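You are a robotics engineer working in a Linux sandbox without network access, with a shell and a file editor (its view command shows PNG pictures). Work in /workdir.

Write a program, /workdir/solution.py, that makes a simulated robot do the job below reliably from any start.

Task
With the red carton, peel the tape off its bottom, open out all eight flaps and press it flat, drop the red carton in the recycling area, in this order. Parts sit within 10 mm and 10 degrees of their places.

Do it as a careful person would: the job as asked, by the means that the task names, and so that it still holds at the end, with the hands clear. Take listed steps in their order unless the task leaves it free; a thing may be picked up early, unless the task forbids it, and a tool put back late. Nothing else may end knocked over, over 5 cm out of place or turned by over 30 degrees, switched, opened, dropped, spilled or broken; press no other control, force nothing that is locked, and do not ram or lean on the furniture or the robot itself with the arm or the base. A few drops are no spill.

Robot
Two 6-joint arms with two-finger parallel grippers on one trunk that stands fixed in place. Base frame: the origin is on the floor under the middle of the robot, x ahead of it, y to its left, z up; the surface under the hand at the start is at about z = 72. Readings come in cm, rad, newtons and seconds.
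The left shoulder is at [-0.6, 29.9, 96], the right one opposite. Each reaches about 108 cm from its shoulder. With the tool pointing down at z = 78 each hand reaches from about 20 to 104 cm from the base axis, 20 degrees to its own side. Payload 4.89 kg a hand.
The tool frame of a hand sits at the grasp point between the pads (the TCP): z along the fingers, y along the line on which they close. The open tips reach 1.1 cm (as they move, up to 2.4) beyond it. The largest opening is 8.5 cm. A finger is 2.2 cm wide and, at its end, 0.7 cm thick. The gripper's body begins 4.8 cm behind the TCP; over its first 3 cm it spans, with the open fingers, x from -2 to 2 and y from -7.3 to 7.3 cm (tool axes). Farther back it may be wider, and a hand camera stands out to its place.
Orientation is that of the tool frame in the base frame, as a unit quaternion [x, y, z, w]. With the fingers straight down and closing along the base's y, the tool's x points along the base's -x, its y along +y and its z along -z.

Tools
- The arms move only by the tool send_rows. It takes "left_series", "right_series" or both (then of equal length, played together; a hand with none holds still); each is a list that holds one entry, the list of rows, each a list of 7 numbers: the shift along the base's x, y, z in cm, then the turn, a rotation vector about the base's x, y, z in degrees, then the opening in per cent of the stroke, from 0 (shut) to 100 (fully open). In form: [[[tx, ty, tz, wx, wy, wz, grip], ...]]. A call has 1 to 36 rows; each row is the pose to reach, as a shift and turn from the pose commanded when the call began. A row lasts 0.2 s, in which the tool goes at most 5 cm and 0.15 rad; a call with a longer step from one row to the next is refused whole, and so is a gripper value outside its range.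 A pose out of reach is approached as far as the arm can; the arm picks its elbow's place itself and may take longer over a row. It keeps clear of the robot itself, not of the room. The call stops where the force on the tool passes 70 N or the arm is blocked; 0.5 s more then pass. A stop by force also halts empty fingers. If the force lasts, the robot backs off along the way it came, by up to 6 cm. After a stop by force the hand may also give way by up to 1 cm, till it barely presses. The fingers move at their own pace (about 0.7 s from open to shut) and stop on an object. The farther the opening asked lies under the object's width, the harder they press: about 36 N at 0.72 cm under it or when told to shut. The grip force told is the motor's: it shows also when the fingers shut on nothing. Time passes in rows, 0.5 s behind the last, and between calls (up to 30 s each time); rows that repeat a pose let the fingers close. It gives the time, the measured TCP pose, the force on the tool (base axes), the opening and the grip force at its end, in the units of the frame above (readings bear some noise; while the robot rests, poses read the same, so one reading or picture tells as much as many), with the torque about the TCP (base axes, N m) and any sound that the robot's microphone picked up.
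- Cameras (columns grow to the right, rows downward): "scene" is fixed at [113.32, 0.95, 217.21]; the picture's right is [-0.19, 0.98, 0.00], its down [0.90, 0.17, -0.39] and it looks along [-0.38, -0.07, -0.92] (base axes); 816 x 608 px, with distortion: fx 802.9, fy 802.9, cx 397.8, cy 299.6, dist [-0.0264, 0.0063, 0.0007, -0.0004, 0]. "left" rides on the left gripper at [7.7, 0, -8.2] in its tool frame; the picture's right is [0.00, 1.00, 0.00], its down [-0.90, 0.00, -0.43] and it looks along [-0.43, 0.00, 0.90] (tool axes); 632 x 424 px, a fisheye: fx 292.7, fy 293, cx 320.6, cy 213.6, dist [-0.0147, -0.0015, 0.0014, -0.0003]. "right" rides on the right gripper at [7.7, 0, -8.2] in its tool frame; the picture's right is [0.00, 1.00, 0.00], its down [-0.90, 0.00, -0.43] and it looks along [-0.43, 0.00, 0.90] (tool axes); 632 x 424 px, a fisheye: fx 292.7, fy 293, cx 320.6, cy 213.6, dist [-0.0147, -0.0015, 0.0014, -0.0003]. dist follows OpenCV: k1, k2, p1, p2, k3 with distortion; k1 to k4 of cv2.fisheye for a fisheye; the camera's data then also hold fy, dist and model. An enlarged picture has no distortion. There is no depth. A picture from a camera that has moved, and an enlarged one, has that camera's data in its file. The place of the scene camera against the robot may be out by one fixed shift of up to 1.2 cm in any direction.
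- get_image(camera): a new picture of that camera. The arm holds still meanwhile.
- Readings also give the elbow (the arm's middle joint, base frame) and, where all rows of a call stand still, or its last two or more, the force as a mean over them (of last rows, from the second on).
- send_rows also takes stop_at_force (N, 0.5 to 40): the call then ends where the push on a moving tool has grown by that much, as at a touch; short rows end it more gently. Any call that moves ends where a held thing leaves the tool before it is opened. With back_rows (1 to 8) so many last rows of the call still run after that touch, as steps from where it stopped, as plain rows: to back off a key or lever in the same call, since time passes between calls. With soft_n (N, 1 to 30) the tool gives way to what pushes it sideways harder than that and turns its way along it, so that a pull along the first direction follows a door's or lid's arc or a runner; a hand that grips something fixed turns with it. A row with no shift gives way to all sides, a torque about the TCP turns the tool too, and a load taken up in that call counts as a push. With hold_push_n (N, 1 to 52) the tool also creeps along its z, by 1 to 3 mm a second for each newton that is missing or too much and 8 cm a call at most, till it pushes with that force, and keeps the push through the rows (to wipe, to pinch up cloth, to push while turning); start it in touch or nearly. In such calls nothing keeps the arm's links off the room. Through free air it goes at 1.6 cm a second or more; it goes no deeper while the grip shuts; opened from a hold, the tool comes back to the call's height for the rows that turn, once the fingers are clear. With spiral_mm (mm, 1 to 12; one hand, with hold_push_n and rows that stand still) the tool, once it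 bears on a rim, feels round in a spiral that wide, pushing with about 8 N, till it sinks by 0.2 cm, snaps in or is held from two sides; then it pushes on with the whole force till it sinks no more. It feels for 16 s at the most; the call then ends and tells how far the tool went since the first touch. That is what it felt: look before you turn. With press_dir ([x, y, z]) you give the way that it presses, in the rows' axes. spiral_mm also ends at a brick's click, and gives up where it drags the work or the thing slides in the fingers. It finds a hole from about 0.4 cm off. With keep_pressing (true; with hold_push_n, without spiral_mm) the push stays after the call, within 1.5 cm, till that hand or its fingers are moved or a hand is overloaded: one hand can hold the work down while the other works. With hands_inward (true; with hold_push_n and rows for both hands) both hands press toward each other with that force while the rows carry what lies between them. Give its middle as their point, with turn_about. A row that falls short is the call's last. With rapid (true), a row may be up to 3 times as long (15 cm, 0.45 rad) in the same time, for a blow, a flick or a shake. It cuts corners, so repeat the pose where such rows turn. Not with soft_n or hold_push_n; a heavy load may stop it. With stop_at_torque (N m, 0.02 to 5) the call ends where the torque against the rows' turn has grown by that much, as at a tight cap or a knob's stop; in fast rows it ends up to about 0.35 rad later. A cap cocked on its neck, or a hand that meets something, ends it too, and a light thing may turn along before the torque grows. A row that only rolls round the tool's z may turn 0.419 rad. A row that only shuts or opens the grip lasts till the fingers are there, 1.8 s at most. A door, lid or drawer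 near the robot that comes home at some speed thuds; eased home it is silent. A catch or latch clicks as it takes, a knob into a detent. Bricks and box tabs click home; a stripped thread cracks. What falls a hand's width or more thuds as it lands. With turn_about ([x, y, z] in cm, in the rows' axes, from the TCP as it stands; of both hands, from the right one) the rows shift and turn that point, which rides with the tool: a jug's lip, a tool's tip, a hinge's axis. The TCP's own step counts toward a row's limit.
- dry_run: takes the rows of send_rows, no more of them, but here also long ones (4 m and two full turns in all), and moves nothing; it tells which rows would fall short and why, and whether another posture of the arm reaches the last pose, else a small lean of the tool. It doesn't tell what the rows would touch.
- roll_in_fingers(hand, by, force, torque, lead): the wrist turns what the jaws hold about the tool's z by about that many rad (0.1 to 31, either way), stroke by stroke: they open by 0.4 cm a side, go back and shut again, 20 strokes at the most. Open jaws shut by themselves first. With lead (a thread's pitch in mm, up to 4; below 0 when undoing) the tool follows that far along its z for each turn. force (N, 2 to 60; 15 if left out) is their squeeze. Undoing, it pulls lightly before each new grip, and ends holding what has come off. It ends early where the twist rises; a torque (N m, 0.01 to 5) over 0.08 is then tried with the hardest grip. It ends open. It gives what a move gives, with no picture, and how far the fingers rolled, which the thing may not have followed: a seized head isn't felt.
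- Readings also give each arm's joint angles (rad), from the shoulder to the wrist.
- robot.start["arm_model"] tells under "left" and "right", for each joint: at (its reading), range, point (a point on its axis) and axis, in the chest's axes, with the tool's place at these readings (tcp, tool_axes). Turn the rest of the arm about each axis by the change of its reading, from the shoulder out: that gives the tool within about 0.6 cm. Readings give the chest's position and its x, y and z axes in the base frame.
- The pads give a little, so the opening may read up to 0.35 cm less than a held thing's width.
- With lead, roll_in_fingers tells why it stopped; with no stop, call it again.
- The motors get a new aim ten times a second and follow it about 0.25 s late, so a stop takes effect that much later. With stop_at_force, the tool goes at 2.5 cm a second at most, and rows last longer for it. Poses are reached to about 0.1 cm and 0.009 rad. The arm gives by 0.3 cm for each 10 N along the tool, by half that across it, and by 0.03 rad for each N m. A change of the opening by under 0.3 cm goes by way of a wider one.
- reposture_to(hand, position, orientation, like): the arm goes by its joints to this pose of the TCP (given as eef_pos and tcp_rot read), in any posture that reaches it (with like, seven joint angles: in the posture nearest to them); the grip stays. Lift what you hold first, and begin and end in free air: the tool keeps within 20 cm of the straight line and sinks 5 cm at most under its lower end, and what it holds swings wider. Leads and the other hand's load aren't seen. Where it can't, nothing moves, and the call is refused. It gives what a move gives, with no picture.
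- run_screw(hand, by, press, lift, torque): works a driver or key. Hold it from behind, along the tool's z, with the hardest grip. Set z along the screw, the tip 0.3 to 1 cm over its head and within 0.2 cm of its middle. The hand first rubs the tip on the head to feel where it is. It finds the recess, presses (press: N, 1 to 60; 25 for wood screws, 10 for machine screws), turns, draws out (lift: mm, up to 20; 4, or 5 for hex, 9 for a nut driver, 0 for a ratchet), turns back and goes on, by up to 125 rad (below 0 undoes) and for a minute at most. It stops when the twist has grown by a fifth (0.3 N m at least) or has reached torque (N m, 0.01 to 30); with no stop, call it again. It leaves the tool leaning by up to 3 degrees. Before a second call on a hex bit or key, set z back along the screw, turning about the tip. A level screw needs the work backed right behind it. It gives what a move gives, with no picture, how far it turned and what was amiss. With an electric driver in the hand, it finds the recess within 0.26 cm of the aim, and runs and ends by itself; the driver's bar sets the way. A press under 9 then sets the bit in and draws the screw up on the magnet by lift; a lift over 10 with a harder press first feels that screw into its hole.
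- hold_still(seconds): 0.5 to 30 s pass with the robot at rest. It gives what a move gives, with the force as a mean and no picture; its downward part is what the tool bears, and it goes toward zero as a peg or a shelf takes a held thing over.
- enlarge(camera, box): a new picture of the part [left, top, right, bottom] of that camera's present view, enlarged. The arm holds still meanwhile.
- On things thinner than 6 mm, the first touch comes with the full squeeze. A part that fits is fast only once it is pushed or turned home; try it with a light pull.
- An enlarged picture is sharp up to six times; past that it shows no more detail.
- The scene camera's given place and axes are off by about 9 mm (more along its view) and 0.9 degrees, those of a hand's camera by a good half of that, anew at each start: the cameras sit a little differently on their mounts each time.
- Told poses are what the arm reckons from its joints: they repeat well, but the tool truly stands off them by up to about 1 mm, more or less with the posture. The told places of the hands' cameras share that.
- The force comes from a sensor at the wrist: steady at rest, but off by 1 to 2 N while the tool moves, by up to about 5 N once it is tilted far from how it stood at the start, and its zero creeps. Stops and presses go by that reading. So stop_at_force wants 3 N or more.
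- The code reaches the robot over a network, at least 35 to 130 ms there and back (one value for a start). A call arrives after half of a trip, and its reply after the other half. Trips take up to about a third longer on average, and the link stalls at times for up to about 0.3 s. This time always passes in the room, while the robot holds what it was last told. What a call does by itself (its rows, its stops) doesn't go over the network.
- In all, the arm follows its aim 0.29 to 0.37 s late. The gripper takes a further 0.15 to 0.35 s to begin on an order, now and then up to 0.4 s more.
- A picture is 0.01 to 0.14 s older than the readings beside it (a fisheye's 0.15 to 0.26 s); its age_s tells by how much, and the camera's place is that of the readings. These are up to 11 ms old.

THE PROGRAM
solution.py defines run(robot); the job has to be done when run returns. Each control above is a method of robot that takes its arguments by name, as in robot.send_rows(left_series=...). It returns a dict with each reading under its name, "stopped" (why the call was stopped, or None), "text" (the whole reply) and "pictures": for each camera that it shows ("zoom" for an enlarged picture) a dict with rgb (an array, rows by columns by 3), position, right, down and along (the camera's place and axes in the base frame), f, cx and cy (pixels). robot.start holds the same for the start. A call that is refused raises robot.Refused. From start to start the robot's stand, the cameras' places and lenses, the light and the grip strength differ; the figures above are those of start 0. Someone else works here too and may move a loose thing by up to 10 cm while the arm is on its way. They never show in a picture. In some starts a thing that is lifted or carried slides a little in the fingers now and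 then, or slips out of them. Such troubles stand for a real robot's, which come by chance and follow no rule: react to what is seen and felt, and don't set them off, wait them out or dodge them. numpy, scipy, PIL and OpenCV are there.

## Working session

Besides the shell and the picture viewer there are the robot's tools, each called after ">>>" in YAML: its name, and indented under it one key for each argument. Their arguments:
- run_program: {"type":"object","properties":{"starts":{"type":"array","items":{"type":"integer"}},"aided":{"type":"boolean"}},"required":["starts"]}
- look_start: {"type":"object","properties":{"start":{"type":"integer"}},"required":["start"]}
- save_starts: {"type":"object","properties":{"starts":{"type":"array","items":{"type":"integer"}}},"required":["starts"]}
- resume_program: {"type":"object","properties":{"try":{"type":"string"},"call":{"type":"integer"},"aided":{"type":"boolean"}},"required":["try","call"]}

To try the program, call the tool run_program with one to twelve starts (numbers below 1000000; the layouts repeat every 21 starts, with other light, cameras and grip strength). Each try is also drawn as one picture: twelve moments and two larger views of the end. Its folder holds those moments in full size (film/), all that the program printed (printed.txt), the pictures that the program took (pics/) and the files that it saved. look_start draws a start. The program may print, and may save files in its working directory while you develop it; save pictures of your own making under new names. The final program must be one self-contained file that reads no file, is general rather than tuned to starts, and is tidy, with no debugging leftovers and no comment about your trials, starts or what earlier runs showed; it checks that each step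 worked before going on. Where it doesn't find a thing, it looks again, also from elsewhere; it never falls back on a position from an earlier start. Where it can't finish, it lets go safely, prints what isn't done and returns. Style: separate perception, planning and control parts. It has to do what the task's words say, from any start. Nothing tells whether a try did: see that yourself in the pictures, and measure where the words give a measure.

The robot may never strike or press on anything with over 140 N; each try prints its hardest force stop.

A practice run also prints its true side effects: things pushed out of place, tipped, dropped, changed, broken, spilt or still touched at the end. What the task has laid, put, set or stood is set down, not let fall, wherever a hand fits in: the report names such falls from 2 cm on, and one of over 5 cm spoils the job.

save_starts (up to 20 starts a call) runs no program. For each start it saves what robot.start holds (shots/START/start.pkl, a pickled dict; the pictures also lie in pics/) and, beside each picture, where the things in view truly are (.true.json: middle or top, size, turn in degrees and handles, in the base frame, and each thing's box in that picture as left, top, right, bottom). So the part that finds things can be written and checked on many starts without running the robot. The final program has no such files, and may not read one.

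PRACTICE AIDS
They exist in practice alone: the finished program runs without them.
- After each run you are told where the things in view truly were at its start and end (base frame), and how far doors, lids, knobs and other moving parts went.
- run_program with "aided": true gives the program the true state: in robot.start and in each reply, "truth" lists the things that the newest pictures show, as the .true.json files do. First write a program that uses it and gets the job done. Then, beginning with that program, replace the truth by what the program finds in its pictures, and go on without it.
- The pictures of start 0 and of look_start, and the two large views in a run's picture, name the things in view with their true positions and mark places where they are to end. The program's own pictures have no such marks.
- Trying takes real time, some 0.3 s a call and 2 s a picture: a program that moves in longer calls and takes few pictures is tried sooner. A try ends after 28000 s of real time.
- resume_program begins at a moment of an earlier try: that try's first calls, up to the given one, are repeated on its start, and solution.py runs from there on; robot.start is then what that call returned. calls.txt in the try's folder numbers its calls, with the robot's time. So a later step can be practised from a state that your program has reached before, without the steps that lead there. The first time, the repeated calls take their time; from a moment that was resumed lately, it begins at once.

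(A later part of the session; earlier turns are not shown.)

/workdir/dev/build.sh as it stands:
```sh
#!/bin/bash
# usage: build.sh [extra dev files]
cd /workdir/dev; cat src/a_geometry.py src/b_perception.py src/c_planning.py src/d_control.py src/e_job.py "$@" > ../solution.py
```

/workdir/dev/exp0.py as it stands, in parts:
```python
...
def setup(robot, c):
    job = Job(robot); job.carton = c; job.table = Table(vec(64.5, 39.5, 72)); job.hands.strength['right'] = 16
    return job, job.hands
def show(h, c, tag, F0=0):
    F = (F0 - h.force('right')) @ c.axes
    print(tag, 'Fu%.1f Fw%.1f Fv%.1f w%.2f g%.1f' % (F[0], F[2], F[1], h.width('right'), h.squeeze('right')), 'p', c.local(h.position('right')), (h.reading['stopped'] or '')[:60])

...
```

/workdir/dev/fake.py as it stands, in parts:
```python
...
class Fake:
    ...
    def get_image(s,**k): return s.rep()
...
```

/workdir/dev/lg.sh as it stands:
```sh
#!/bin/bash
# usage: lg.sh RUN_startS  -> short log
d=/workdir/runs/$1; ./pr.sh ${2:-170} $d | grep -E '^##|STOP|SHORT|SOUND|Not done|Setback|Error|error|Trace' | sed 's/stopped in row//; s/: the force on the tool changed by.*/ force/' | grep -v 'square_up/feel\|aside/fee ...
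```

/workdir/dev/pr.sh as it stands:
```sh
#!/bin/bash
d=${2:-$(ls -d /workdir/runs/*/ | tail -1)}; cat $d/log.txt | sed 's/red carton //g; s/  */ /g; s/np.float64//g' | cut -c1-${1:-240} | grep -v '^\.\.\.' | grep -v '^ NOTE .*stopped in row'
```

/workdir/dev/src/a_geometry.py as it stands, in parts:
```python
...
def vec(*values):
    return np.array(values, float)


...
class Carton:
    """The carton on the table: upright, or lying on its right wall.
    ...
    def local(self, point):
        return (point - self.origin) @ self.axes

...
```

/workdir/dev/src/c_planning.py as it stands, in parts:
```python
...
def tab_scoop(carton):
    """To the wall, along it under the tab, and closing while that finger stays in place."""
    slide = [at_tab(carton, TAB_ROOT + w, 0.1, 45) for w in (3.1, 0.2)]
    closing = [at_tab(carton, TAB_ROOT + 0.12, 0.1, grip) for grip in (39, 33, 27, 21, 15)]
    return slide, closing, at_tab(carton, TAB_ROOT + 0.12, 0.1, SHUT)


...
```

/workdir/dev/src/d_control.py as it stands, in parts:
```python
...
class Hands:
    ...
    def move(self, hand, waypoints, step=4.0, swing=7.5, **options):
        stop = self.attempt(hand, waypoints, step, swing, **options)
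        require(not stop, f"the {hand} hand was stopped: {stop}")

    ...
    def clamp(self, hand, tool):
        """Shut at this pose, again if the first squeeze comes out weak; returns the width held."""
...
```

```bash
cd /workdir/dev; ./lg.sh 042_start20 170 | head -60; ls /workdir/runs/042_start20/ | head -50; ls /workdir/runs/042_start20/pics | head -60
```

```text
## table [63.12 38.62 72. ] [64.5 39.5 72. ]
## see02 peel_tape/secure/locate 1.7s fit0.46 est (76.21,-19.71,1.1)U sh0 Tf-45 Tr52 Tb-26 Tl30
## true (77.22,-20.36,2.8)U sh-0 tilt0 z72.0 Tf-53 Tr51 Tb-29 Tl27 Bf90 err -1.01 0.65 -1.7
## see03 peel_tape/secure/tip_over/still_there 0.2s fit0.86 est (76.21,-20.11,1.5)U sh0 
## true (77.22,-20.36,2.8)U sh-0 tilt0 z72.0 Tf-53 Tr51 Tb-29 Tl27 Bf90 Br90 Bb90 Bl90 err -1.01 0.25 -1.3
## see04 peel_tape/secure/tip_over/still_there 0.1s fit0.92 est (75.39,-19.31,1.1)U sh0 
## true (77.22,-20.36,2.8)U sh-0 tilt0 z72.0 Tf-53 Tr51 Tb-29 Tl27 Bf90 Br90 Bb90 Bl90 err -1.83 1.05 -1.7
## after tip_over model (72.62,-18.88,137.0)L sh0 true (71.86,-18.35,137.0)L sh-0 tilt0 z72.0 Tf-55 Tr51 Tb-30 Tl-21 Bf90 Bb90 Bl90 tape [57.6, -13.9, 81.8] 24.1
## see05 peel_tape/secure/locate 0.3s fit0.87 est (71.95,-18.57,138.3)L sh0 Tf-58 Tr-48 Tb-33 Tl-26
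## true (71.86,-18.35,137.0)L sh-0 tilt0 z72.0 Tb-30 Tl-21 Br90 Bb90 Bl90 err 0.09 -0.22 1.2
## see06 peel_tape/secure/hold_down/still_there 0.2s fit0.93 est (72.11,-18.03,136.3)L sh0 
## true (71.86,-18.35,137.0)L sh-0 tilt0 z72.0 Tb-30 Tl-21 Bb90 Bl90 err 0.25 0.32 -0.8
## after square_up model (72.11,-18.38,136.8)L sh0 true (71.96,-18.45,137.0)L sh-0 tilt0 z72.0 Tb-29 Tl-19 Br90 Bb90 Bl90 tape [68.6, -27.4, 81.8] 0.5
56 t102 peel_tape/peel_corner/pull_tape r[ 54.89 -11.11 82.15] F[-0.6 -0.3 0.4] w0.00 g20 STOP  3 (right hand): the held thing left the tool; the commanded 
93 t171 peel_tape/peel_bottom/put_tape_aside r[ 52.59 -92.03 74.65] F[-1.4 0.5 0.7] w0.03 g17 STOP  8 (right hand) force
## after put_tape_aside model (72.11,-18.38,136.8)L sh0 true (72.03,-18.64,133.8)L sh-0 tilt0 z72.0 Tf-54 Tr47 Tb-29 Tl18 Bf90 Br84 Bb90 Bl84 tape [62.0, -78.9, 74.4] 5.5
## see07 flap bottom left -0.93 (72.03,-18.64,133.8)L sh-0 Tf-54 Tr46 Tb-29 Tl18 Bf90 Br84 Bb90 Bl84
## see08 flap bottom left 0.59 (72.87,-18.08,140.3)L sh0 Tf-55 Tr46 Tb-29 Tl22 Bf90 Br84 Bb90 Bl5
## see09 flap bottom right -0.98 (72.87,-18.08,140.3)L sh0 Tf-55 Tr46 Tb-29 Tl22 Bf90 Br84 Bb90 Bl5
## see10 flap bottom right -0.98 (72.87,-18.08,140.3)L sh0 Tf-54 Tr45 Tb-29 Tl22 Bf90 Br84 Bb90 Bl6
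## see11 flap bottom right -0.98 (72.87,-18.18,140.3)L sh0 Tf-54 Tr45 Tb-29 Tl22 Bf90 Br84 Bb90 Bl7
## see12 flap bottom right -0.98 (72.87,-18.18,140.3)L sh0 Tf-54 Tr44 Tb-29 Tl22 Bf90 Br85 Bb90 Bl7
## see13 flap bottom right -0.95 (72.87,-18.18,140.3)L sh0 Tf-54 Tr44 Tb-29 Tl22 Bf90 Br85 Bb90 Bl8
## see14 flap bottom right -0.97 (72.87,-18.18,140.3)L sh0 Tf-54 Tr43 Tb-28 Tl22 Bf90 Br85 Bb90 Bl8
Setback in open_flaps: the bottom right flap did not open
## see15 flap bottom left 0.53 (72.87,-18.18,140.3)L sh0 Tf-54 Tr43 Tb-28 Tl23 Bf90 Br85 Bb90 Bl8
## see16 flap bottom right -0.97 (72.87,-18.18,140.3)L sh0 Tf-54 Tr43 Tb-28 Tl23 Bf90 Br85 Bb90 Bl8
## see17 flap bottom right -0.98 (72.87,-18.18,140.3)L sh0 Tf-54 Tr43 Tb-28 Tl23 Bf90 Br85 Bb90 Bl8
## see18 flap bottom right -0.98 (72.87,-18.18,140.3)L sh0 Tf-54 Tr42 Tb-28 Tl23 Bf90 Br85 Bb90 Bl8
## see19 flap bottom right -0.97 (72.87,-18.18,140.3)L sh0 Tf-54 Tr42 Tb-28 Tl23 Bf90 Br85 Bb90 Bl8
## see20 flap bottom right -0.42 (73.27,-18.10,142.3)L sh1 Tf-53 Tr41 Tb-28 Tl23 Bf90 Br28 Bb90 Bl8
## see21 flap bottom right 0.00 (73.27,-18.10,142.3)L sh1 Tf-53 Tr41 Tb-28 Tl23 Bf90 Br19 Bb90 Bl8
Setback in open_flaps: the bottom right flap did not open
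## see22 flap bottom left 0.40 (73.27,-18.10,142.3)L sh1 Tf-53 Tr41 Tb-28 Tl23 Bf90 Br20 Bb90 Bl8
## see23 flap bottom right -0.01 (73.27,-18.10,142.3)L sh1 Tf-53 Tr41 Tb-28 Tl23 Bf90 Br20 Bb90 Bl8
## see24 flap bottom right -0.05 (73.27,-18.10,142.3)L sh1 Tf-53 Tr40 Tb-28 Tl23 Bf90 Br19 Bb90 Bl9
## see25 flap bottom right 0.00 (73.27,-18.10,142.3)L sh1 Tf-53 Tr40 Tb-28 Tl23 Bf90 Br19 Bb90 Bl9
## see26 flap bottom right 0.05 (73.27,-18.10,142.3)L sh1 Tf-53 Tr40 Tb-28 Tl24 Bf90 Br19 Bb90 Bl9
## see27 flap bottom right 0.07 (73.27,-18.10,142.3)L sh1 Tf-53 Tr39 Tb-28 Tl24 Bf90 Br18 Bb90 Bl9
## see28 flap bottom right 0.01 (73.28,-18.11,142.3)L sh1 Tf-53 Tr39 Tb-28 Tl24 Bf90 Br18 Bb90 Bl9
Setback in open_flaps: the bottom right flap did not open
## see29 flap bottom left 0.42 (73.18,-18.11,142.3)L sh1 Tf-53 Tr39 Tb-28 Tl24 Bf90 Br19 Bb90 Bl9
## see30 flap bottom right 0.00 (73.18,-18.11,142.3)L sh1 Tf-53 Tr39 Tb-28 Tl24 Bf90 Br19 Bb90 Bl9
## see31 flap bottom right 0.05 (73.18,-18.11,142.3)L sh1 Tf-53 Tr39 Tb-28 Tl24 Bf90 Br18 Bb90 Bl9
## see32 flap bottom right 0.12 (73.18,-18.11,142.3)L sh1 Tf-53 Tr38 Tb-28 Tl24 Bf90 Br18 Bb90 Bl9
## see33 flap bottom right 0.05 (73.18,-18.11,142.3)L sh1 Tf-53 Tr38 Tb-28 Tl24 Bf90 Br18 Bb90 Bl9
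## see34 flap bottom right 0.10 (73.18,-18.11,142.3)L sh1 Tf-53 Tr38 Tb-28 Tl24 Bf90 Br18 Bb90 Bl9
## see35 flap bottom right -0.03 (73.18,-18.11,142.3)L sh1 Tf-53 Tr38 Tb-28 Tl24 Bf90 Br18 Bb90 Bl9
Setback in open_flaps: the bottom right flap did not open
Not done: opening the bottom flaps; folding the carton; pressing it flat; carrying it to the recycling area; placing it wholly inside that area
calls.txt
film
film.png
log.txt
pics
printed.txt
see01.pkl
see02.pkl
see03.pkl
see04.pkl
see05.pkl
see06.pkl
see07.pkl
see08.pkl
see09.pkl
see10.pkl
see11.pkl
see12.pkl
see13.pkl
see14.pkl
see15.pkl
see16.pkl
see17.pkl
see18.pkl
see19.pkl
see20.pkl
see21.pkl
see22.pkl
see23.pkl
see24.pkl
see25.pkl
see26.pkl
see27.pkl
see28.pkl
see29.pkl
see30.pkl
see31.pkl
see32.pkl
see33.pkl
see34.pkl
see35.pkl
solution.py
000_left.json
000_left.png
000_right.json
000_right.png
000_scene.json
000_scene.png
002_left.json
002_left.png
004_right.json
004_right.png
005_left.json
005_left.png
006_scene.json
006_scene.png
008_left.json
008_left.png
009_right.json
009_right.png
012_left.json
012_left.png
013_right.json
013_right.png
015_left.json
015_left.png
016_scene.json
016_scene.png
027_scene.json
027_scene.png
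028_right.json
028_right.png
030_left.json
030_left.png
031_right.json
031_right.png
034_left.json
034_left.png
035_right.json
035_right.png
055_scene.json
055_scene.png
056_right.json
056_right.png
117_scene.json
117_scene.png
118_right.json
118_right.png
121_right.json
121_right.png
128_right.json
128_right.png
130_right.json
130_right.png
136_right.json
136_right.png
142_right.json
142_right.png
148_right.json
148_right.png
154_right.json
154_right.png
```

```bash
cd /workdir/dev; ./pr.sh 190 /workdir/runs/042_start20 | sed -n 28,135p
```

```text
32 t50 peel_tape/secure/hold_down/land/feel l[ 67.69 -13.21 94.22] F[-0.8 0.5 0.9] w0.00 g20 
33 t52 peel_tape/secure/hold_down/land/push l[ 67.65 -13.19 93.93] F[-7.4 7.1 47.9] w0.00 g15 
34 t57 peel_tape/square_up/travel r[ 69.93 -37.17 83.4 ] F[-0.5 0.1 -0.3] w0.00 g20 
35 t58 peel_tape/square_up r[ 70.71 -36.27 79.33] F[-1. 0.3 0.4] w0.00 g20 
36 t64 peel_tape/square_up/feel r[ 72.62 -34.27 79.4 ] F[-2.1 0.1 -0.2] w0.00 g20 STOP stopped in row 26 (right hand): the force on the tool changed by as much as was asked; the commanded po
37 t65 peel_tape/square_up r[ 70.64 -36.44 79.35] F[-0.2 0.2 0. ] w0.00 g20 
38 t66 peel_tape/square_up r[ 53.91 -21.21 79.31] F[-0.6 0.1 -0.2] w0.00 g20 
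39 t73 peel_tape/square_up/feel r[ 56.09 -18.74 79.3 ] F[-1.8 -0.5 0.2] w0.00 g20 STOP stopped in row 31 (right hand): the force on the tool changed by as much as was asked; the commanded po
40 t74 peel_tape/square_up r[ 54.17 -20.95 79.37] F[-0.4 1. -0.3] w0.00 g20 
41 t77 peel_tape/square_up r[53.95 -8.75 92.37] F[-1.1 0. -0.4] w0.00 g20 
42 t78 peel_tape/square_up r[54.83 -9.61 88.43] F[-1.1 -0.3 0. ] w0.00 g20 
43 t84 peel_tape/square_up/feel r[ 56.85 -11.47 88.4 ] F[-3.1 0.5 0.3] w0.00 g20 STOP stopped in row 26 (right hand): the force on the tool changed by as much as was asked; the commanded pos
44 t84 peel_tape/square_up r[54.67 -9.48 88.42] F[-1. -0.2 0.5] w0.00 g20 
## after square_up model (72.11,-18.38,136.8)L sh0 true (71.96,-18.45,137.0)L sh-0 tilt0 z72.0 Tb-29 Tl-19 Br90 Bb90 Bl90 tape [68.6, -27.4, 81.8] 0.5
47 t87 peel_tape/pinch_tab r[55.82 -6.18 82.04] F[-1.4 -1.1 -0.4] w3.80 g0 
48 t88 peel_tape/pinch_tab r[58.61 -8.85 82.08] F[-1.1 -0.1 -0.1] w3.80 g0 
49 t92 peel_tape/pinch_tab r[ 57.12 -10.51 82.07] F[-21.6 -6.1 5.4] w1.68 g10 
50 t94 peel_tape/pinch_tab/clamp r[ 57.26 -10.13 82.07] F[-33.4 -3.2 8.6] w0.09 g18 
51 t97 peel_tape/peel_corner/pull_tape r[ 56.33 -11.99 82.13] F[-23.7 -7.5 4.7] w0.03 g16 
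52 t98 peel_tape/peel_corner/pull_tape r[ 56.19 -11.85 82.12] F[-13.6 -2.7 3.5] w0.03 g17 
53 t99 peel_tape/peel_corner/pull_tape r[ 56.1 -11.72 82.09] F[-6.5 -0.8 1.8] w0.03 g16 
54 t100 peel_tape/peel_corner/pull_tape r[ 55.99 -11.52 82.1 ] F[ 2.3 -0.1 0.9] w0.03 g17 
55 t101 peel_tape/peel_corner/pull_tape r[ 55.92 -11.35 82.08] F[ 6.5 -1.1 0.8] w0.03 g16 
56 t102 peel_tape/peel_corner/pull_tape r[ 54.89 -11.11 82.15] F[-0.6 -0.3 0.4] w0.00 g20 STOP stopped in row 3 (right hand): the held thing left the tool; the commanded pose is now the meas
57 t105 peel_tape/peel_corner/retake_tape r[55.34 -7.94 82.07] F[-0.9 -0.9 -0.1] w4.23 g0 
58 t108 peel_tape/peel_corner/retake_tape/feel r[ 57.71 -10.49 81.99] F[-1.4 -0.6 0.1] w4.23 g0 
59 t111 peel_tape/peel_corner/retake_tape/clamp r[ 57.86 -10.15 82.06] F[3.3 8.8 0.1] w0.03 g17 
60 t113 peel_tape/peel_corner/pull_tape r[ 57.07 -11.53 82.07] F[3.2 7.8 0. ] w0.03 g17 
61 t114 peel_tape/peel_corner/pull_tape r[ 57. -11.52 82.05] F[ 6.8 -0.9 -0.1] w0.03 g17 
62 t115 peel_tape/peel_corner/pull_tape r[ 56.76 -11.37 82.05] F[ 7.4 -5.5 0.5] w0.03 g17 
63 t116 peel_tape/peel_corner/pull_tape r[ 56.47 -11.17 82.08] F[ 6.8 -6. 0.4] w0.03 g17 
64 t118 peel_tape/peel_corner/pull_tape r[ 56.08 -11.01 82.07] F[ 6.8 -6.9 -0.4] w0.03 g17 
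65 t119 peel_tape/peel_corner/pull_tape r[ 55.22 -10.83 82.05] F[ 6.8 -7.8 1. ] w0.03 g17 
66 t120 peel_tape/peel_corner/pull_tape r[ 54.36 -10.95 82.05] F[ 8.8 -7.9 -0.2] w0.03 g17 
67 t121 peel_tape/peel_corner/pull_tape r[ 53.55 -11.19 82.07] F[10.3 -7.2 -0.1] w0.03 g17 
68 t123 peel_tape/peel_corner/pull_tape r[ 52.65 -11.4 82.04] F[10.6 -4.6 0.3] w0.03 g17 
69 t124 peel_tape/peel_corner/pull_tape r[ 51.79 -11.7 82.05] F[10.6 -1.7 0.2] w0.03 g17 
70 t125 peel_tape/peel_corner/pull_tape r[ 51.07 -12.11 82.05] F[11.1 -0.7 -0.1] w0.03 g17 
71 t126 peel_tape/peel_corner/pull_tape r[ 50.39 -12.7 82.06] F[ 9.5 1.8 -0.3] w0.03 g17 
72 t128 peel_tape/peel_corner/pull_tape r[ 49.8 -13.37 82.07] F[9.8 2.4 0. ] w0.03 g17 
73 t129 peel_tape/peel_corner/pull_tape r[ 49.41 -14.19 82.09] F[ 7. 3.8 -0.4] w0.03 g17 
74 t130 peel_tape/peel_corner/pull_tape r[ 49.17 -15.03 82.12] F[ 6.6 3.6 -0.2] w0.03 g17 
75 t132 peel_tape/peel_corner/pull_tape r[ 49.09 -16.02 82.12] F[ 5.4 3. -0.2] w0.03 g17 
76 t133 peel_tape/peel_corner/pull_tape r[ 49.18 -16.88 82.12] F[5.4 2.8 0. ] w0.03 g17 
77 t134 peel_tape/peel_corner/pull_tape r[ 49.44 -17.65 82.13] F[ 4.3 3. -0.1] w0.03 g16 
78 t135 peel_tape/peel_corner/pull_tape r[ 49.82 -18.36 82.12] F[ 3. 2.7 -0.2] w0.03 g17 
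79 t137 peel_tape/peel_corner/pull_tape r[ 50.32 -19.09 82.14] F[ 3.1 4.2 -0.2] w0.03 g17 
80 t138 peel_tape/peel_corner/pull_tape r[ 50.86 -19.54 82.13] F[2.1 3.6 0.2] w0.03 g17 
81 t139 peel_tape/peel_corner/pull_tape r[ 51.53 -20. 82.11] F[ 0.7 4.3 -0.1] w0.03 g17 
82 t142 peel_tape/peel_bottom/pull_tape r[ 52.26 -24.91 82.16] F[ 0.3 11.8 -0.3] w0.09 g17 
83 t144 peel_tape/peel_bottom/pull_tape r[ 53.51 -29.82 82.15] F[ 1.5 12.3 0.6] w0.09 g17 
84 t147 peel_tape/peel_bottom/pull_tape r[ 55.07 -34.91 82.12] F[ 2.4 12.1 0.1] w0.09 g17 
85 t150 peel_tape/peel_bottom/pull_tape r[ 56.28 -40.12 82.13] F[0.9 6.1 0.8] w0.03 g16 
86 t152 peel_tape/peel_bottom/pull_tape r[ 57.39 -44.68 82.1 ] F[ 2.1 12.5 0.2] w0.09 g17 
87 t155 peel_tape/peel_bottom/pull_tape r[ 58.45 -49.51 82.09] F[ 2.3 12.7 0.4] w0.09 g17 
88 t158 peel_tape/peel_bottom/pull_tape r[ 59.4 -54.54 82.06] F[1.1 6.9 0.6] w0.03 g16 
89 t161 peel_tape/peel_bottom/pull_tape r[ 60.51 -59.17 81.99] F[ 1.4 12.4 -0.1] w0.09 g17 
90 t163 peel_tape/peel_bottom/pull_tape r[ 61.55 -64.36 82.11] F[-0.9 0.2 0.3] w0.03 g17 
91 t166 peel_tape/peel_bottom/pull_tape r[ 62.54 -69.2 82.11] F[-0.4 1. -0.1] w0.03 g16 
92 t168 peel_tape/peel_bottom/put_tape_aside r[ 52.62 -92.05 75.77] F[-1.1 0. 0.8] w0.03 g16 
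93 t171 peel_tape/peel_bottom/put_tape_aside r[ 52.59 -92.03 74.65] F[-1.4 0.5 0.7] w0.03 g17 STOP stopped in row 8 (right hand): the force on the tool changed by as much as was asked; the c
94 t172 peel_tape/peel_bottom/put_tape_aside r[ 52.58 -92. 74.65] F[-1. 0.8 -0.1] w3.80 g0 
95 t174 peel_tape/peel_bottom/put_tape_aside r[ 52.64 -91.93 86.64] F[-0.7 0.2 0.6] w3.80 g0 
## after put_tape_aside model (72.11,-18.38,136.8)L sh0 true (72.03,-18.64,133.8)L sh-0 tilt0 z72.0 Tf-54 Tr47 Tb-29 Tl18 Bf90 Br84 Bb90 Bl84 tape [62.0, -78.9, 74.4] 5.5
98 t179 open_flaps/travel r[ 58.07 -36.58 91.86] F[-0.5 0.1 -0.1] w8.53 g0 
99 t180 open_flaps/is_open r[ 58.07 -36.6 91.86] F[-0.8 0.5 -0.3] w8.53 g0 
## see07 flap bottom left -0.93 (72.03,-18.64,133.8)L sh-0 Tf-54 Tr46 Tb-29 Tl18 Bf90 Br84 Bb90 Bl84
101 t184 open_flaps/open_flap r[ 50.88 -18.93 82.47] F[-0.8 0.4 0.5] w8.53 g0 
102 t188 open_flaps/open_flap r[ 53.3 -21.62 82.87] F[-13.5 10.6 -3.6] w8.55 g1 
103 t194 open_flaps/open_flap r[ 58.09 -36.61 101.77] F[-0.9 0.6 0.2] w8.53 g0 
104 t196 open_flaps/open_flap/is_open r[ 58.11 -36.59 91.8 ] F[-0.5 0.5 0.4] w8.53 g0 
## see08 flap bottom left 0.59 (72.87,-18.08,140.3)L sh0 Tf-55 Tr46 Tb-29 Tl22 Bf90 Br84 Bb90 Bl5
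106 t197 open_flaps/is_open r[ 58.12 -36.61 91.8 ] F[-0.6 1. 0.2] w8.53 g0 
## see09 flap bottom right -0.98 (72.87,-18.08,140.3)L sh0 Tf-55 Tr46 Tb-29 Tl22 Bf90 Br84 Bb90 Bl5
108 t201 open_flaps/open_flap r[ 50.95 -18.9 81.06] F[-0.8 -0.4 0.8] w8.53 g0 
109 t205 open_flaps/open_flap r[ 53.71 -21.95 80.75] F[-0.8 0.8 0.9] w8.53 g0 
110 t212 open_flaps/open_flap r[ 58.04 -36.58 101.76] F[-0.4 0.9 -0.2] w8.53 g0 
111 t213 open_flaps/open_flap/is_open r[ 58.07 -36.59 91.82] F[-1. 0.8 -0.1] w8.53 g0 
## see10 flap bottom right -0.98 (72.87,-18.08,140.3)L sh0 Tf-54 Tr45 Tb-29 Tl22 Bf90 Br84 Bb90 Bl6
113 t217 open_flaps/open_flap r[ 50.92 -18.94 81.11] F[-1.6 -0.1 -0.1] w8.53 g0 
114 t221 open_flaps/open_flap r[ 53.66 -21.92 80.76] F[-0.6 0.1 0.1] w8.53 g0 
115 t228 open_flaps/open_flap r[ 58.06 -36.63 101.78] F[-1.1 0.9 -0.2] w8.53 g0 
116 t229 open_flaps/open_flap/is_open r[ 58.09 -36.57 91.83] F[-0.5 0.7 0. ] w8.53 g0 
## see11 flap bottom right -0.98 (72.87,-18.18,140.3)L sh0 Tf-54 Tr45 Tb-29 Tl22 Bf90 Br84 Bb90 Bl7
118 t233 open_flaps/open_flap r[ 50.91 -18.88 81.1 ] F[-1.3 0. 0.5] w8.53 g0 
119 t237 open_flaps/open_flap r[ 53.68 -21.9 80.75] F[-0.9 0.4 0.5] w8.53 g0 
120 t244 open_flaps/open_flap r[ 58.08 -36.59 101.82] F[-0.9 0.9 -0.4] w8.53 g0 
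121 t245 open_flaps/open_flap/is_open r[ 58.05 -36.56 91.79] F[-0.5 0.8 -0.2] w8.53 g0 
## see12 flap bottom right -0.98 (72.87,-18.18,140.3)L sh0 Tf-54 Tr44 Tb-29 Tl22 Bf90 Br85 Bb90 Bl7
123 t249 open_flaps/open_flap r[ 50.88 -18.87 81.08] F[-0.8 0.9 0.5] w8.53 g0 
124 t253 open_flaps/open_flap r[ 53.7 -21.98 80.77] F[-1. 0.5 0.1] w8.53 g0 
125 t260 open_flaps/open_flap r[ 58.07 -36.64 101.73] F[-2.1 1.9 -0.2] w8.53 g0 
126 t262 open_flaps/open_flap/is_open r[ 58.1 -36.6 91.83] F[-1.3 0.8 0.4] w8.53 g0 
## see13 flap bottom right -0.95 (72.87,-18.18,140.3)L sh0 Tf-54 Tr44 Tb-29 Tl22 Bf90 Br85 Bb90 Bl8
128 t266 open_flaps/open_flap r[ 50.88 -18.9 81.06] F[-1.3 0. 0.9] w8.53 g0 
129 t269 open_flaps/open_flap r[ 53.68 -21.98 80.82] F[-1.2 0.7 -0.1] w8.53 g0 
130 t276 open_flaps/open_flap r[ 58.09 -36.61 101.76] F[-1. 0.8 -0.1] w8.53 g0 
131 t277 open_flaps/open_flap/is_open r[ 58.05 -36.58 91.77] F[-0.9 0.5 -0.2] w8.53 g0 
## see14 flap bottom right -0.97 (72.87,-18.18,140.3)L sh0 Tf-54 Tr43 Tb-28 Tl22 Bf90 Br85 Bb90 Bl8
Setback in open_flaps: the bottom right flap did not open
133 t280 r[ 48.26 -43.96 104.96] F[-1.5 1. -0.6] w8.53 g0 
134 t282 r[ 48.32 -43.95 110.04] F[-0.9 0.9 -0.9] w8.53 g0 
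135 t284 open_flaps/travel r[ 58.15 -36.54 91.86] F[-0.6 0.6 0.3] w8.53 g0 
136 t285 open_flaps/is_open r[ 58.16 -36.56 91.86] F[-0.8 0.2 -0.1] w8.53 g0 
## see15 flap bottom left 0.53 (72.87,-18.18,140.3)L sh0 Tf-54 Tr43 Tb-28 Tl23 Bf90 Br85 Bb90 Bl8
138 t286 open_flaps/is_open r[ 58.16 -36.56 91.86] F[-1. 0.7 0.2] w8.53 g0 
## see16 flap bottom right -0.97 (72.87,-18.18,140.3)L sh0 Tf-54 Tr43 Tb-28 Tl23 Bf90 Br85 Bb90 Bl8
140 t290 open_flaps/open_flap r[ 51.01 -18.87 81.12] F[-1.7 0.1 0.3] w8.53 g0 
```

View /workdir/runs/042_start20/film.png

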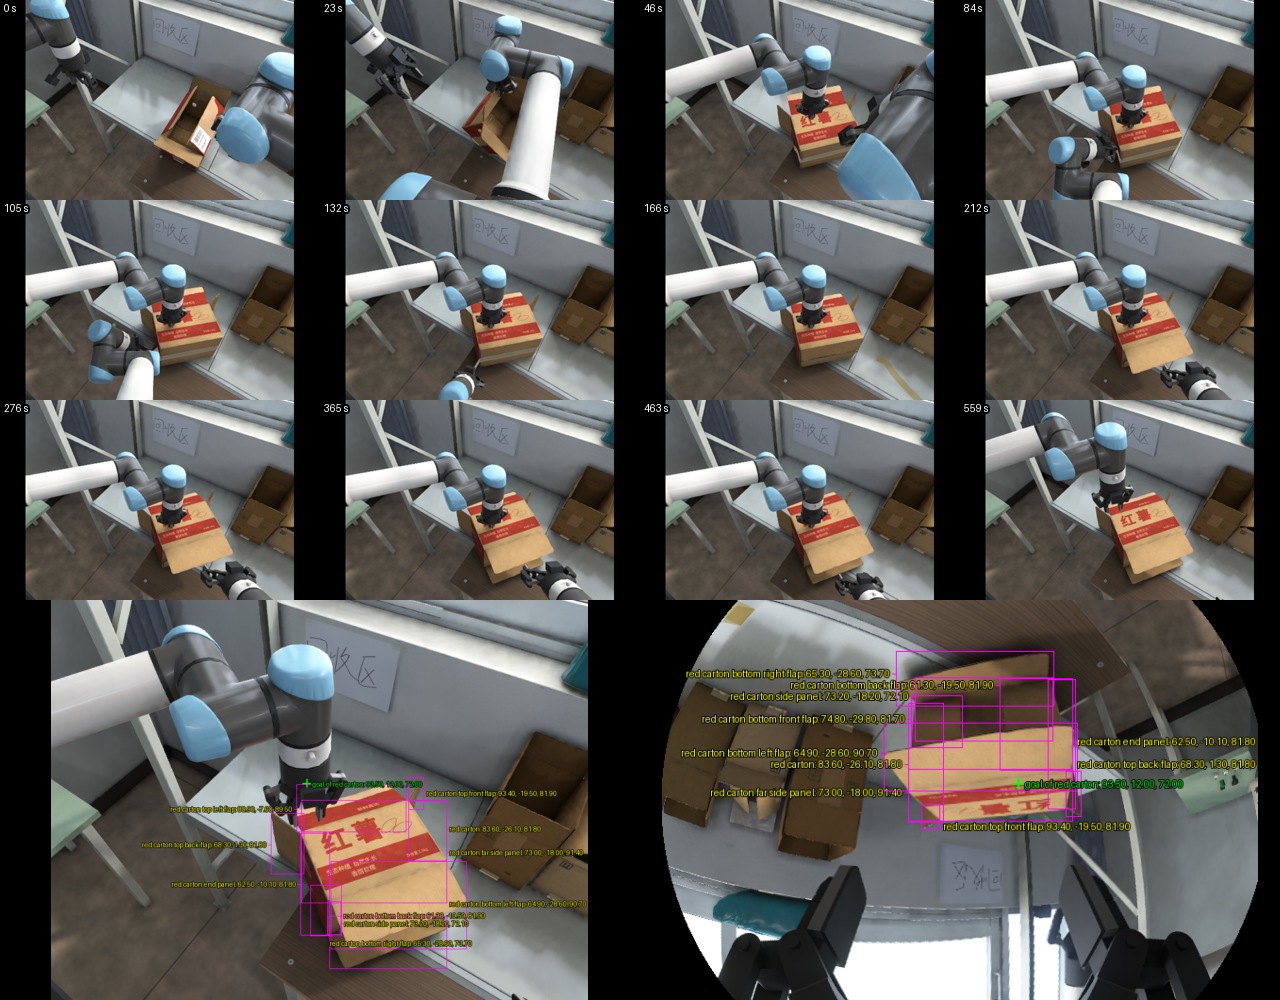

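```bash
cd /workdir/dev; for r in 042_start15 042_start3 042_start4 028_start20 028_start19 028_start18; do echo == $r; ./pr.sh 150 /workdir/runs/$r | grep -E 'after square|pinch_tab|after put_tape|flap bottom' | cut -c1-150 | head -9; done; ./pr.sh 150 /workdir/runs/042_start15 | grep -E 'peel_corner|peel_bottom'
```

```text
== 042_start15
## after square_up model (74.33,-18.40,137.0)L sh0 true (74.10,-18.40,137.0)L sh-0 tilt0 z72.0 Tf-54 Tb-29 Tl-17 Br90 Bb90 Bl90 tape [65.3, -22.3, 81.
47 t91 peel_tape/pinch_tab r[57.97 -6.28 82.16] F[0.2 0.1 0.1] w3.81 g0 
48 t92 peel_tape/pinch_tab r[60.82 -8.93 82.14] F[-0.3 -0.1 -0.1] w3.81 g0 
49 t96 peel_tape/pinch_tab r[ 59.91 -10.55 82.12] F[-2. 0.8 -0.7] w1.24 g0 
50 t98 peel_tape/pinch_tab/clamp r[ 60.38 -10.3 82.13] F[-6.3 -2.6 2.2] w0.03 g12 
## after put_tape_aside model (74.33,-18.40,137.0)L sh0 true (74.17,-18.57,137.0)L sh-1 tilt0 z72.0 Tr48 Tb-29 Tl7 Bf93 Br84 Bb92 Bl84 tape [57.7, -77
## see07 flap bottom left -0.88 (74.19,-18.58,137.0)L sh-1 Tf-54 Tr47 Tb-29 Tl9 Bf93 Br84 Bb92 Bl84
## see08 flap bottom left 0.70 (74.19,-18.58,137.0)L sh-1 Tf-54 Tr47 Tb-29 Tl12 Bf93 Br84 Bb92 Bl-3
## see09 flap bottom right -0.25 (74.19,-18.58,137.0)L sh-1 Tf-54 Tr47 Tb-29 Tl12 Bf93 Br84 Bb92 Bl-3
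== 042_start3
## after square_up model (68.55,-18.58,136.8)L sh0 true (68.30,-18.60,137.0)L sh-0 tilt0 z72.0 Tf-55 Tb-30 Tl-20 Br90 Bb90 Bl90 tape [59.5, -22.4, 81.
49 t97 peel_tape/pinch_tab r[52.2 -6.44 82.07] F[-1.4 -1.3 0.6] w3.79 g0 
50 t99 peel_tape/pinch_tab r[55.09 -9.06 82.06] F[-1.1 -1.1 -0.1] w3.79 g0 
51 t102 peel_tape/pinch_tab r[ 54.16 -10.68 82.1 ] F[-2.6 -1.5 0.8] w1.27 g0 
52 t104 peel_tape/pinch_tab/clamp r[ 54.61 -10.47 82.01] F[-7.4 -3.3 1.1] w0.04 g27 
## after put_tape_aside model (68.55,-18.58,136.8)L sh0 true (68.45,-18.85,137.0)L sh-0 tilt0 z72.0 Tf-55 Tr48 Tb-29 Tl-1 Bf91 Br84 Bb91 Bl84 tape [56
## see07 flap bottom left -0.80 (68.45,-18.85,137.0)L sh-0 Tf-55 Tr48 Tb-29 Tl2 Bf91 Br84 Bb91 Bl84
## see08 flap bottom left 0.77 (68.46,-18.86,137.0)L sh-0 Tf-55 Tr47 Tb-29 Tl7 Bf91 Br84 Bb94 Bl-4
## see09 flap bottom right -0.91 (68.45,-18.85,137.0)L sh-0 Tf-55 Tr47 Tb-29 Tl8 Bf91 Br84 Bb94 Bl-4
== 042_start4
## after square_up model (67.44,-8.85,137.2)L sh0 true (67.20,-8.90,137.0)L sh-0 tilt0 z72.0 Tf-56 Tb-30 Tl-18 Br90 Bb90 Bl90 tape [52.8, -7.6, 81.8] 
47 t88 peel_tape/pinch_tab r[50.98 3.2 82.22] F[ 0.5 0.7 -0.2] w3.79 g0 
48 t89 peel_tape/pinch_tab r[53.87 0.54 82.22] F[ 0.1 0.8 -0.1] w3.79 g0 
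49 t92 peel_tape/pinch_tab r[52.99 -1.01 82.22] F[0.3 0.9 0.2] w1.25 g0 
50 t94 peel_tape/pinch_tab/clamp r[53.42 -0.81 82.16] F[-2.7 -1.1 1.3] w0.05 g19 
## after put_tape_aside model (67.44,-8.85,137.2)L sh0 true (67.39,-9.08,137.4)L sh-1 tilt0 z72.0 Tr48 Tb-29 Tl-3 Bf92 Br84 Bb92 Bl84 tape [51.5, -78.
## see07 flap bottom left -0.89 (67.39,-9.08,137.4)L sh-1 Tf-55 Tr48 Tb-29 Tl-1 Bf92 Br84 Bb92 Bl84
## see08 flap bottom left 0.74 (67.40,-9.09,137.4)L sh-1 Tf-55 Tr48 Tb-29 Tl5 Bf92 Br84 Bb92 Bl-5
## see09 flap bottom right -0.91 (67.40,-9.09,137.4)L sh-1 Tf-55 Tr48 Tb-29 Tl5 Bf92 Br84 Bb92 Bl-5
== 028_start20
36 t64 peel_tape/pinch_tab/square_up/travel r[ 53.24 -22.64 83.38] F[-1.3 0.4 0.4] w0.00 g21 
37 t65 peel_tape/pinch_tab/square_up r[ 54.18 -21.44 79.43] F[-1.2 1. 0.2] w0.00 g20 
38 t72 peel_tape/pinch_tab/square_up/feel r[ 56.33 -19. 79.37] F[-3.4 -0.2 -0.1] w0.00 g20 STOP stopped in row 30 (right hand): the force on the tool 
39 t73 peel_tape/pinch_tab/square_up r[ 54.41 -21.24 79.41] F[-0.3 0.3 -0.1] w0.00 g20 
40 t75 peel_tape/pinch_tab/square_up r[53.78 -9.24 83.42] F[-0.8 -0.3 -0.3] w0.00 g20 
41 t76 peel_tape/pinch_tab/square_up r[ 54.94 -10.19 79.45] F[-0.8 0.1 0.5] w0.00 g20 
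42 t82 peel_tape/pinch_tab/square_up/feel r[ 56.87 -11.87 79.38] F[-3.9 1.2 0.9] w0.00 g20 STOP stopped in row 25 (right hand): the force on the tool 
43 t83 peel_tape/pinch_tab/square_up r[54.59 -9.9 79.45] F[-1.1 -0.3 0.1] w0.00 g20 
## after square_up model (72.46,-18.04,139.4)L sh0 true (72.16,-18.65,137.0)L sh-0 tilt0 z72.0 Tb-30 Tl-20 Br90 Bb90 Bl90 tape [68.8, -27.6, 81.8] 0.5
== 028_start19
34 t58 peel_tape/pinch_tab/square_up/travel r[ 53.45 -22.01 83.44] F[-1.5 0.6 -0.5] w0.00 g18 
35 t59 peel_tape/pinch_tab/square_up r[ 54.51 -20.94 79.41] F[-1.7 0.5 -0.4] w0.00 g18 
36 t65 peel_tape/pinch_tab/square_up/feel r[ 56.6 -18.73 79.37] F[-2.5 -2.4 0.6] w0.00 g18 STOP stopped in row 29 (right hand): the force on the tool 
37 t66 peel_tape/pinch_tab/square_up r[ 54.59 -20.85 79.44] F[-1.7 0.1 -0.2] w0.00 g17 
38 t69 peel_tape/pinch_tab/square_up r[54.5 -8.84 83.44] F[-1.8 2.7 -1.4] w0.00 g18 
39 t70 peel_tape/pinch_tab/square_up r[55.58 -9.86 79.42] F[-2.1 2.3 -1.4] w0.00 g18 
40 t76 peel_tape/pinch_tab/square_up/feel r[ 57.57 -11.64 79.41] F[-3.1 3.1 -1.2] w0.00 g18 STOP stopped in row 26 (right hand): the force on the tool
41 t76 peel_tape/pinch_tab/square_up r[55.36 -9.66 79.41] F[-0.9 2.2 -1.2] w0.00 g18 
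## after square_up model (72.83,-18.51,137.0)L sh0 true (72.60,-18.60,137.0)L sh-0 tilt0 z72.0 Tf-55 Tr51 Tb-30 Tl-19 Br90 Bb90 Bl90 tape [58.3, -14.2
== 028_start18
34 t60 peel_tape/pinch_tab/square_up/travel r[ 53.47 -23.05 83.4 ] F[-2.6 0.8 -1.4] w0.00 g34 
35 t61 peel_tape/pinch_tab/square_up r[ 54.48 -21.98 79.33] F[-2.2 0.1 -1.4] w0.00 g34 
36 t68 peel_tape/pinch_tab/square_up/feel r[ 56.89 -19.47 79.3 ] F[-3.7 -0.1 -1.4] w0.00 g34 STOP stopped in row 33 (right hand): the force on the too
37 t69 peel_tape/pinch_tab/square_up r[ 54.94 -21.52 79.4 ] F[-1.3 0.8 -1.9] w0.00 g34 
38 t71 peel_tape/pinch_tab/square_up r[55.17 -9.58 83.45] F[-2.1 0.3 -1.5] w0.00 g34 
39 t72 peel_tape/pinch_tab/square_up r[ 56.21 -10.63 79.43] F[-1.9 0.7 -0.8] w0.00 g34 
40 t78 peel_tape/pinch_tab/square_up/feel r[ 58.15 -12.56 79.42] F[-3. 2.1 -1. ] w0.00 g34 STOP stopped in row 26 (right hand): the force on the tool 
41 t79 peel_tape/pinch_tab/square_up r[ 56.02 -10.49 79.48] F[-1.9 0.4 -0.9] w0.00 g34 
## after square_up model (73.27,-19.75,135.7)L sh0 true (73.20,-19.50,137.0)L sh-0 tilt0 z72.0 Tf-55 Tr50 Tb-29 Tl-21 Br90 Bb90 Bl90 tape [75.6, -33.8
51 t100 peel_tape/peel_corner/pull_tape r[ 59.1 -11.88 82.18] F[-4.5 0.4 0.9] w0.03 g12 
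52 t101 peel_tape/peel_corner/pull_tape r[ 59.05 -11.92 82.15] F[ 0.9 -5. 0.3] w0.03 g12 
53 t102 peel_tape/peel_corner/pull_tape r[ 58.98 -11.92 82.11] F[ 7.4 -9.6 0. ] w0.09 g12 
54 t103 peel_tape/peel_corner/pull_tape r[ 58.51 -11.75 82.14] F[ 5.6 -9.6 1.3] w0.09 g12 
55 t104 peel_tape/peel_corner/pull_tape r[ 58.17 -11.67 82.15] F[ 6.3 -9.4 0.8] w0.09 g12 
56 t106 peel_tape/peel_corner/pull_tape r[ 57.41 -11.59 82.14] F[ 7.4 -7.3 0.5] w0.03 g12 
57 t107 peel_tape/peel_corner/pull_tape r[ 56.66 -11.75 82.13] F[ 9.1 -6.9 0.2] w0.03 g11 
58 t108 peel_tape/peel_corner/pull_tape r[ 55.89 -11.94 82.14] F[ 9.4 -3.8 0.8] w0.03 g13 
59 t110 peel_tape/peel_corner/pull_tape r[ 55.14 -12.05 82.14] F[10.5 -0.8 0.6] w0.03 g12 
60 t111 peel_tape/peel_corner/pull_tape r[ 54.41 -12.24 82.15] F[10.3 0.7 0.1] w0.03 g12 
61 t112 peel_tape/peel_corner/pull_tape r[ 53.59 -12.58 82.16] F[9.2 3.4 0.1] w0.03 g12 
62 t114 peel_tape/peel_corner/pull_tape r[ 52.94 -13.03 82.18] F[6.9 6.2 0.6] w0.03 g12 
63 t115 peel_tape/peel_corner/pull_tape r[ 52.26 -13.64 82.2 ] F[5.9 6.4 0.6] w0.03 g12 
64 t117 peel_tape/peel_corner/pull_tape r[ 51.78 -14.31 82.22] F[3.6 7.2 1.1] w0.03 g12 
65 t118 peel_tape/peel_corner/pull_tape r[ 51.41 -15.1 82.23] F[2.5 5. 3. ] w0.03 g12 
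66 t119 peel_tape/peel_corner/pull_tape r[ 51.19 -16.13 82.23] F[0.7 3.6 2.1] w0.03 g12 
67 t121 peel_tape/peel_corner/pull_tape r[ 51.21 -17.01 82.23] F[1.3 2.3 2.6] w0.03 g12 
68 t122 peel_tape/peel_corner/pull_tape r[ 51.43 -17.95 82.23] F[3.4 1.3 3. ] w0.03 g12 
69 t123 peel_tape/peel_corner/pull_tape r[ 51.75 -18.78 82.19] F[2.4 1.9 3.2] w0.03 g12 
70 t125 peel_tape/peel_corner/pull_tape r[ 52.25 -19.5 82.21] F[2. 2.3 0.7] w0.03 g12 
71 t126 peel_tape/peel_corner/pull_tape r[ 52.84 -20.13 82.17] F[2. 2.6 1.1] w0.03 g12 
72 t127 peel_tape/peel_corner/pull_tape r[ 53.47 -20.61 82.17] F[1.3 2.8 1.2] w0.03 g12 
73 t130 peel_tape/peel_bottom/pull_tape r[ 54.46 -25.02 82.2 ] F[ 0.3 12. 1.5] w0.09 g12 
74 t133 peel_tape/peel_bottom/pull_tape r[ 55.75 -30.01 82.15] F[ 2. 12.9 1.6] w0.09 g12 
75 t136 peel_tape/peel_bottom/pull_tape r[ 57.35 -35.11 82.08] F[ 2.8 12.8 2. ] w0.09 g12 
76 t138 peel_tape/peel_bottom/pull_tape r[ 58.68 -39.96 82.12] F[ 3.5 12.9 1. ] w0.09 g12 
77 t141 peel_tape/peel_bottom/pull_tape r[ 59.73 -44.8 82.07] F[ 2.5 12.2 1.3] w0.09 g12 
78 t144 peel_tape/peel_bottom/pull_tape r[ 60.78 -49.64 82.12] F[ 2.4 12.7 0.9] w0.09 g13 
79 t147 peel_tape/peel_bottom/pull_tape r[ 61.84 -54.7 82.1 ] F[1.6 7.2 0.7] w0.03 g12 
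80 t149 peel_tape/peel_bottom/pull_tape r[ 62.95 -59.29 82.08] F[ 3.1 12.8 1.2] w0.09 g13 
81 t152 peel_tape/peel_bottom/pull_tape r[ 63.93 -64.53 82.17] F[-0.2 0.3 0.1] w0.03 g12 
82 t155 peel_tape/peel_bottom/pull_tape r[ 65.02 -69.39 82.11] F[-0.4 0.1 0.6] w0.03 g11 
83 t157 peel_tape/peel_bottom/put_tape_aside r[ 54.15 -92.06 75.84] F[-0.4 -0.4 0.6] w0.03 g12 
84 t160 peel_tape/peel_bottom/put_tape_aside r[ 54.19 -92.13 74.75] F[-0.3 0.5 2.4] w0.03 g12 STOP stopped in row 8 (right hand): the force on the too
85 t161 peel_tape/peel_bottom/put_tape_aside r[ 54.13 -92.1 74.72] F[-0.4 -0.2 0.5] w3.81 g0 
86 t163 peel_tape/peel_bottom/put_tape_aside r[ 54.16 -92.06 86.76] F[-0.4 -0.2 0.2] w3.81 g0 
```

```bash
cd /workdir/dev; cat exp0.py; echo ------; cat exp.py; sed -n 44,56p /workdir/runs/042_start20/calls.txt | cut -c1-200; cat pr.sh
```

```text
np.set_printoptions(precision=2, suppress=True, linewidth=200)
def tape(robot):
    T = {}
    for c in ('right', 'scene'):
        for t in robot.get_image(camera=c).get('truth') or []:
            if 'tape' in t['name']: T[(t['name'], tuple(t.get('pivot', ())))] = t
    c = Carton(74.3, -18.5, 137.0, True)
    return ' '.join('%s%s' % ('%.0f' % t['now'] if 'now' in t else 'tab', c.local(vec(*t.get('centre', t.get('middle'))))[[0, 2]].round(1)) for k, t in T.items() if c.local(vec(*t.get('centre', t.get('middle'))))[0] > -10)
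def setup(robot, c):
    job = Job(robot); job.carton = c; job.table = Table(vec(64.5, 39.5, 72)); job.hands.strength['right'] = 16
    return job, job.hands
def show(h, c, tag, F0=0):
    F = (F0 - h.force('right')) @ c.axes
    print(tag, 'Fu%.1f Fw%.1f Fv%.1f w%.2f g%.1f' % (F[0], F[2], F[1], h.width('right'), h.squeeze('right')), 'p', c.local(h.position('right')), (h.reading['stopped'] or '')[:60])

def quiet(f):
    def run(robot):
        import contextlib, traceback
        with open('log.txt', 'w') as o, contextlib.redirect_stdout(o):
            try: f(robot)
            except Exception: print(traceback.format_exc()[-800:])
    return run
------
@quiet
def run(robot):
    c = Carton(68.76,-19.05,137.0, True); job, h = setup(robot, c); F0 = vec(-0.8, -0.6, 1.5)
    h.aim['right'] = h.aim['right']._replace(grip=0)
    pull = lambda: ((F0 - h.force("right")) @ c.axes)[[0, 2]]
    for s in (4, 8, 12, 16, 20):
        angle = np.interp(s, (0, 4), (190, 216))
        h.attempt('right', [pulling(c, vec(LENGTH - s, -0.4) + (TAB_ROOT + s) * sin_cos(angle), 150)], 0.8); show(h, c, 's%.1f A%.1f C%.1f' % (s, pull() @ sin_cos(150), pull() @ sin_cos(240)), F0); print(tape(robot))
44 84.4 s send_rows
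45 84.5 s get_image
46 84.5 s get_image
47 87.0 s send_rows
48 88.5 s send_rows
49 92.5 s send_rows
50 94.3 s send_rows
51 96.6 s send_rows
52 97.7 s send_rows
53 98.8 s send_rows
54 99.8 s send_rows
55 100.9 s send_rows
56 102.3 s send_rows
#!/bin/bash
d=${2:-$(ls -d /workdir/runs/*/ | tail -1)}; cat $d/log.txt | sed 's/red carton //g; s/  */ /g; s/np.float64//g' | cut -c1-${1:-240} | grep -v '^\.\.\.' | grep -v '^ NOTE .*stopped in row'
```

View /workdir/runs/042_start20/pics/034_left.png

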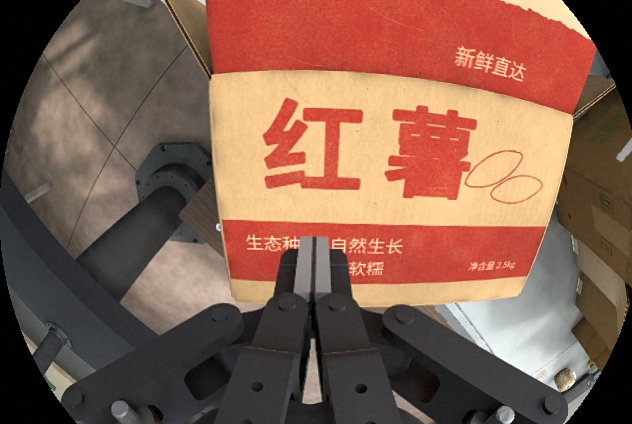

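```bash
cd /workdir/dev; cat > exp.py <<'EOF'
def tp2(robot, c):
    T = {}
    for cam in ('right', 'scene'):
        for t in robot.get_image(camera=cam).get('truth') or []:
            if 'tape' in t['name']: T[(t['name'], tuple(t.get('pivot', ())))] = t
    return ' '.join('%s%s' % ('%.0f' % t['now'] if 'now' in t else 'tab', c.local(vec(*t.get('centre', t.get('middle')))).round(2)) for k, t in T.items() if c.local(vec(*t.get('centre', t.get('middle'))))[0] > 24)
@quiet
def run(robot):
    c = Carton(72.11,-18.38,136.8, True); job, h = setup(robot, c); F0 = vec(-1.2, -0.5, -0.2)
    ct = Carton(71.96,-18.45,137.0, True)
    slide, closing, pinch = tab_scoop(c)
    h.aim['right'] = slide[0]
    h.move("right", slide[1:] + closing, 0.4); show(h, ct, 'closing', F0); print(tp2(robot, ct))
    robot.enlarge(camera='right', box=[220, 170, 420, 310])
    h.clamp("right", pinch); show(h, ct, 'clamp', F0); print(tp2(robot, ct))
    robot.enlarge(camera='right', box=[220, 170, 420, 310])
EOF
./build.sh exp0.py exp.py
```

```text
(no output)
```

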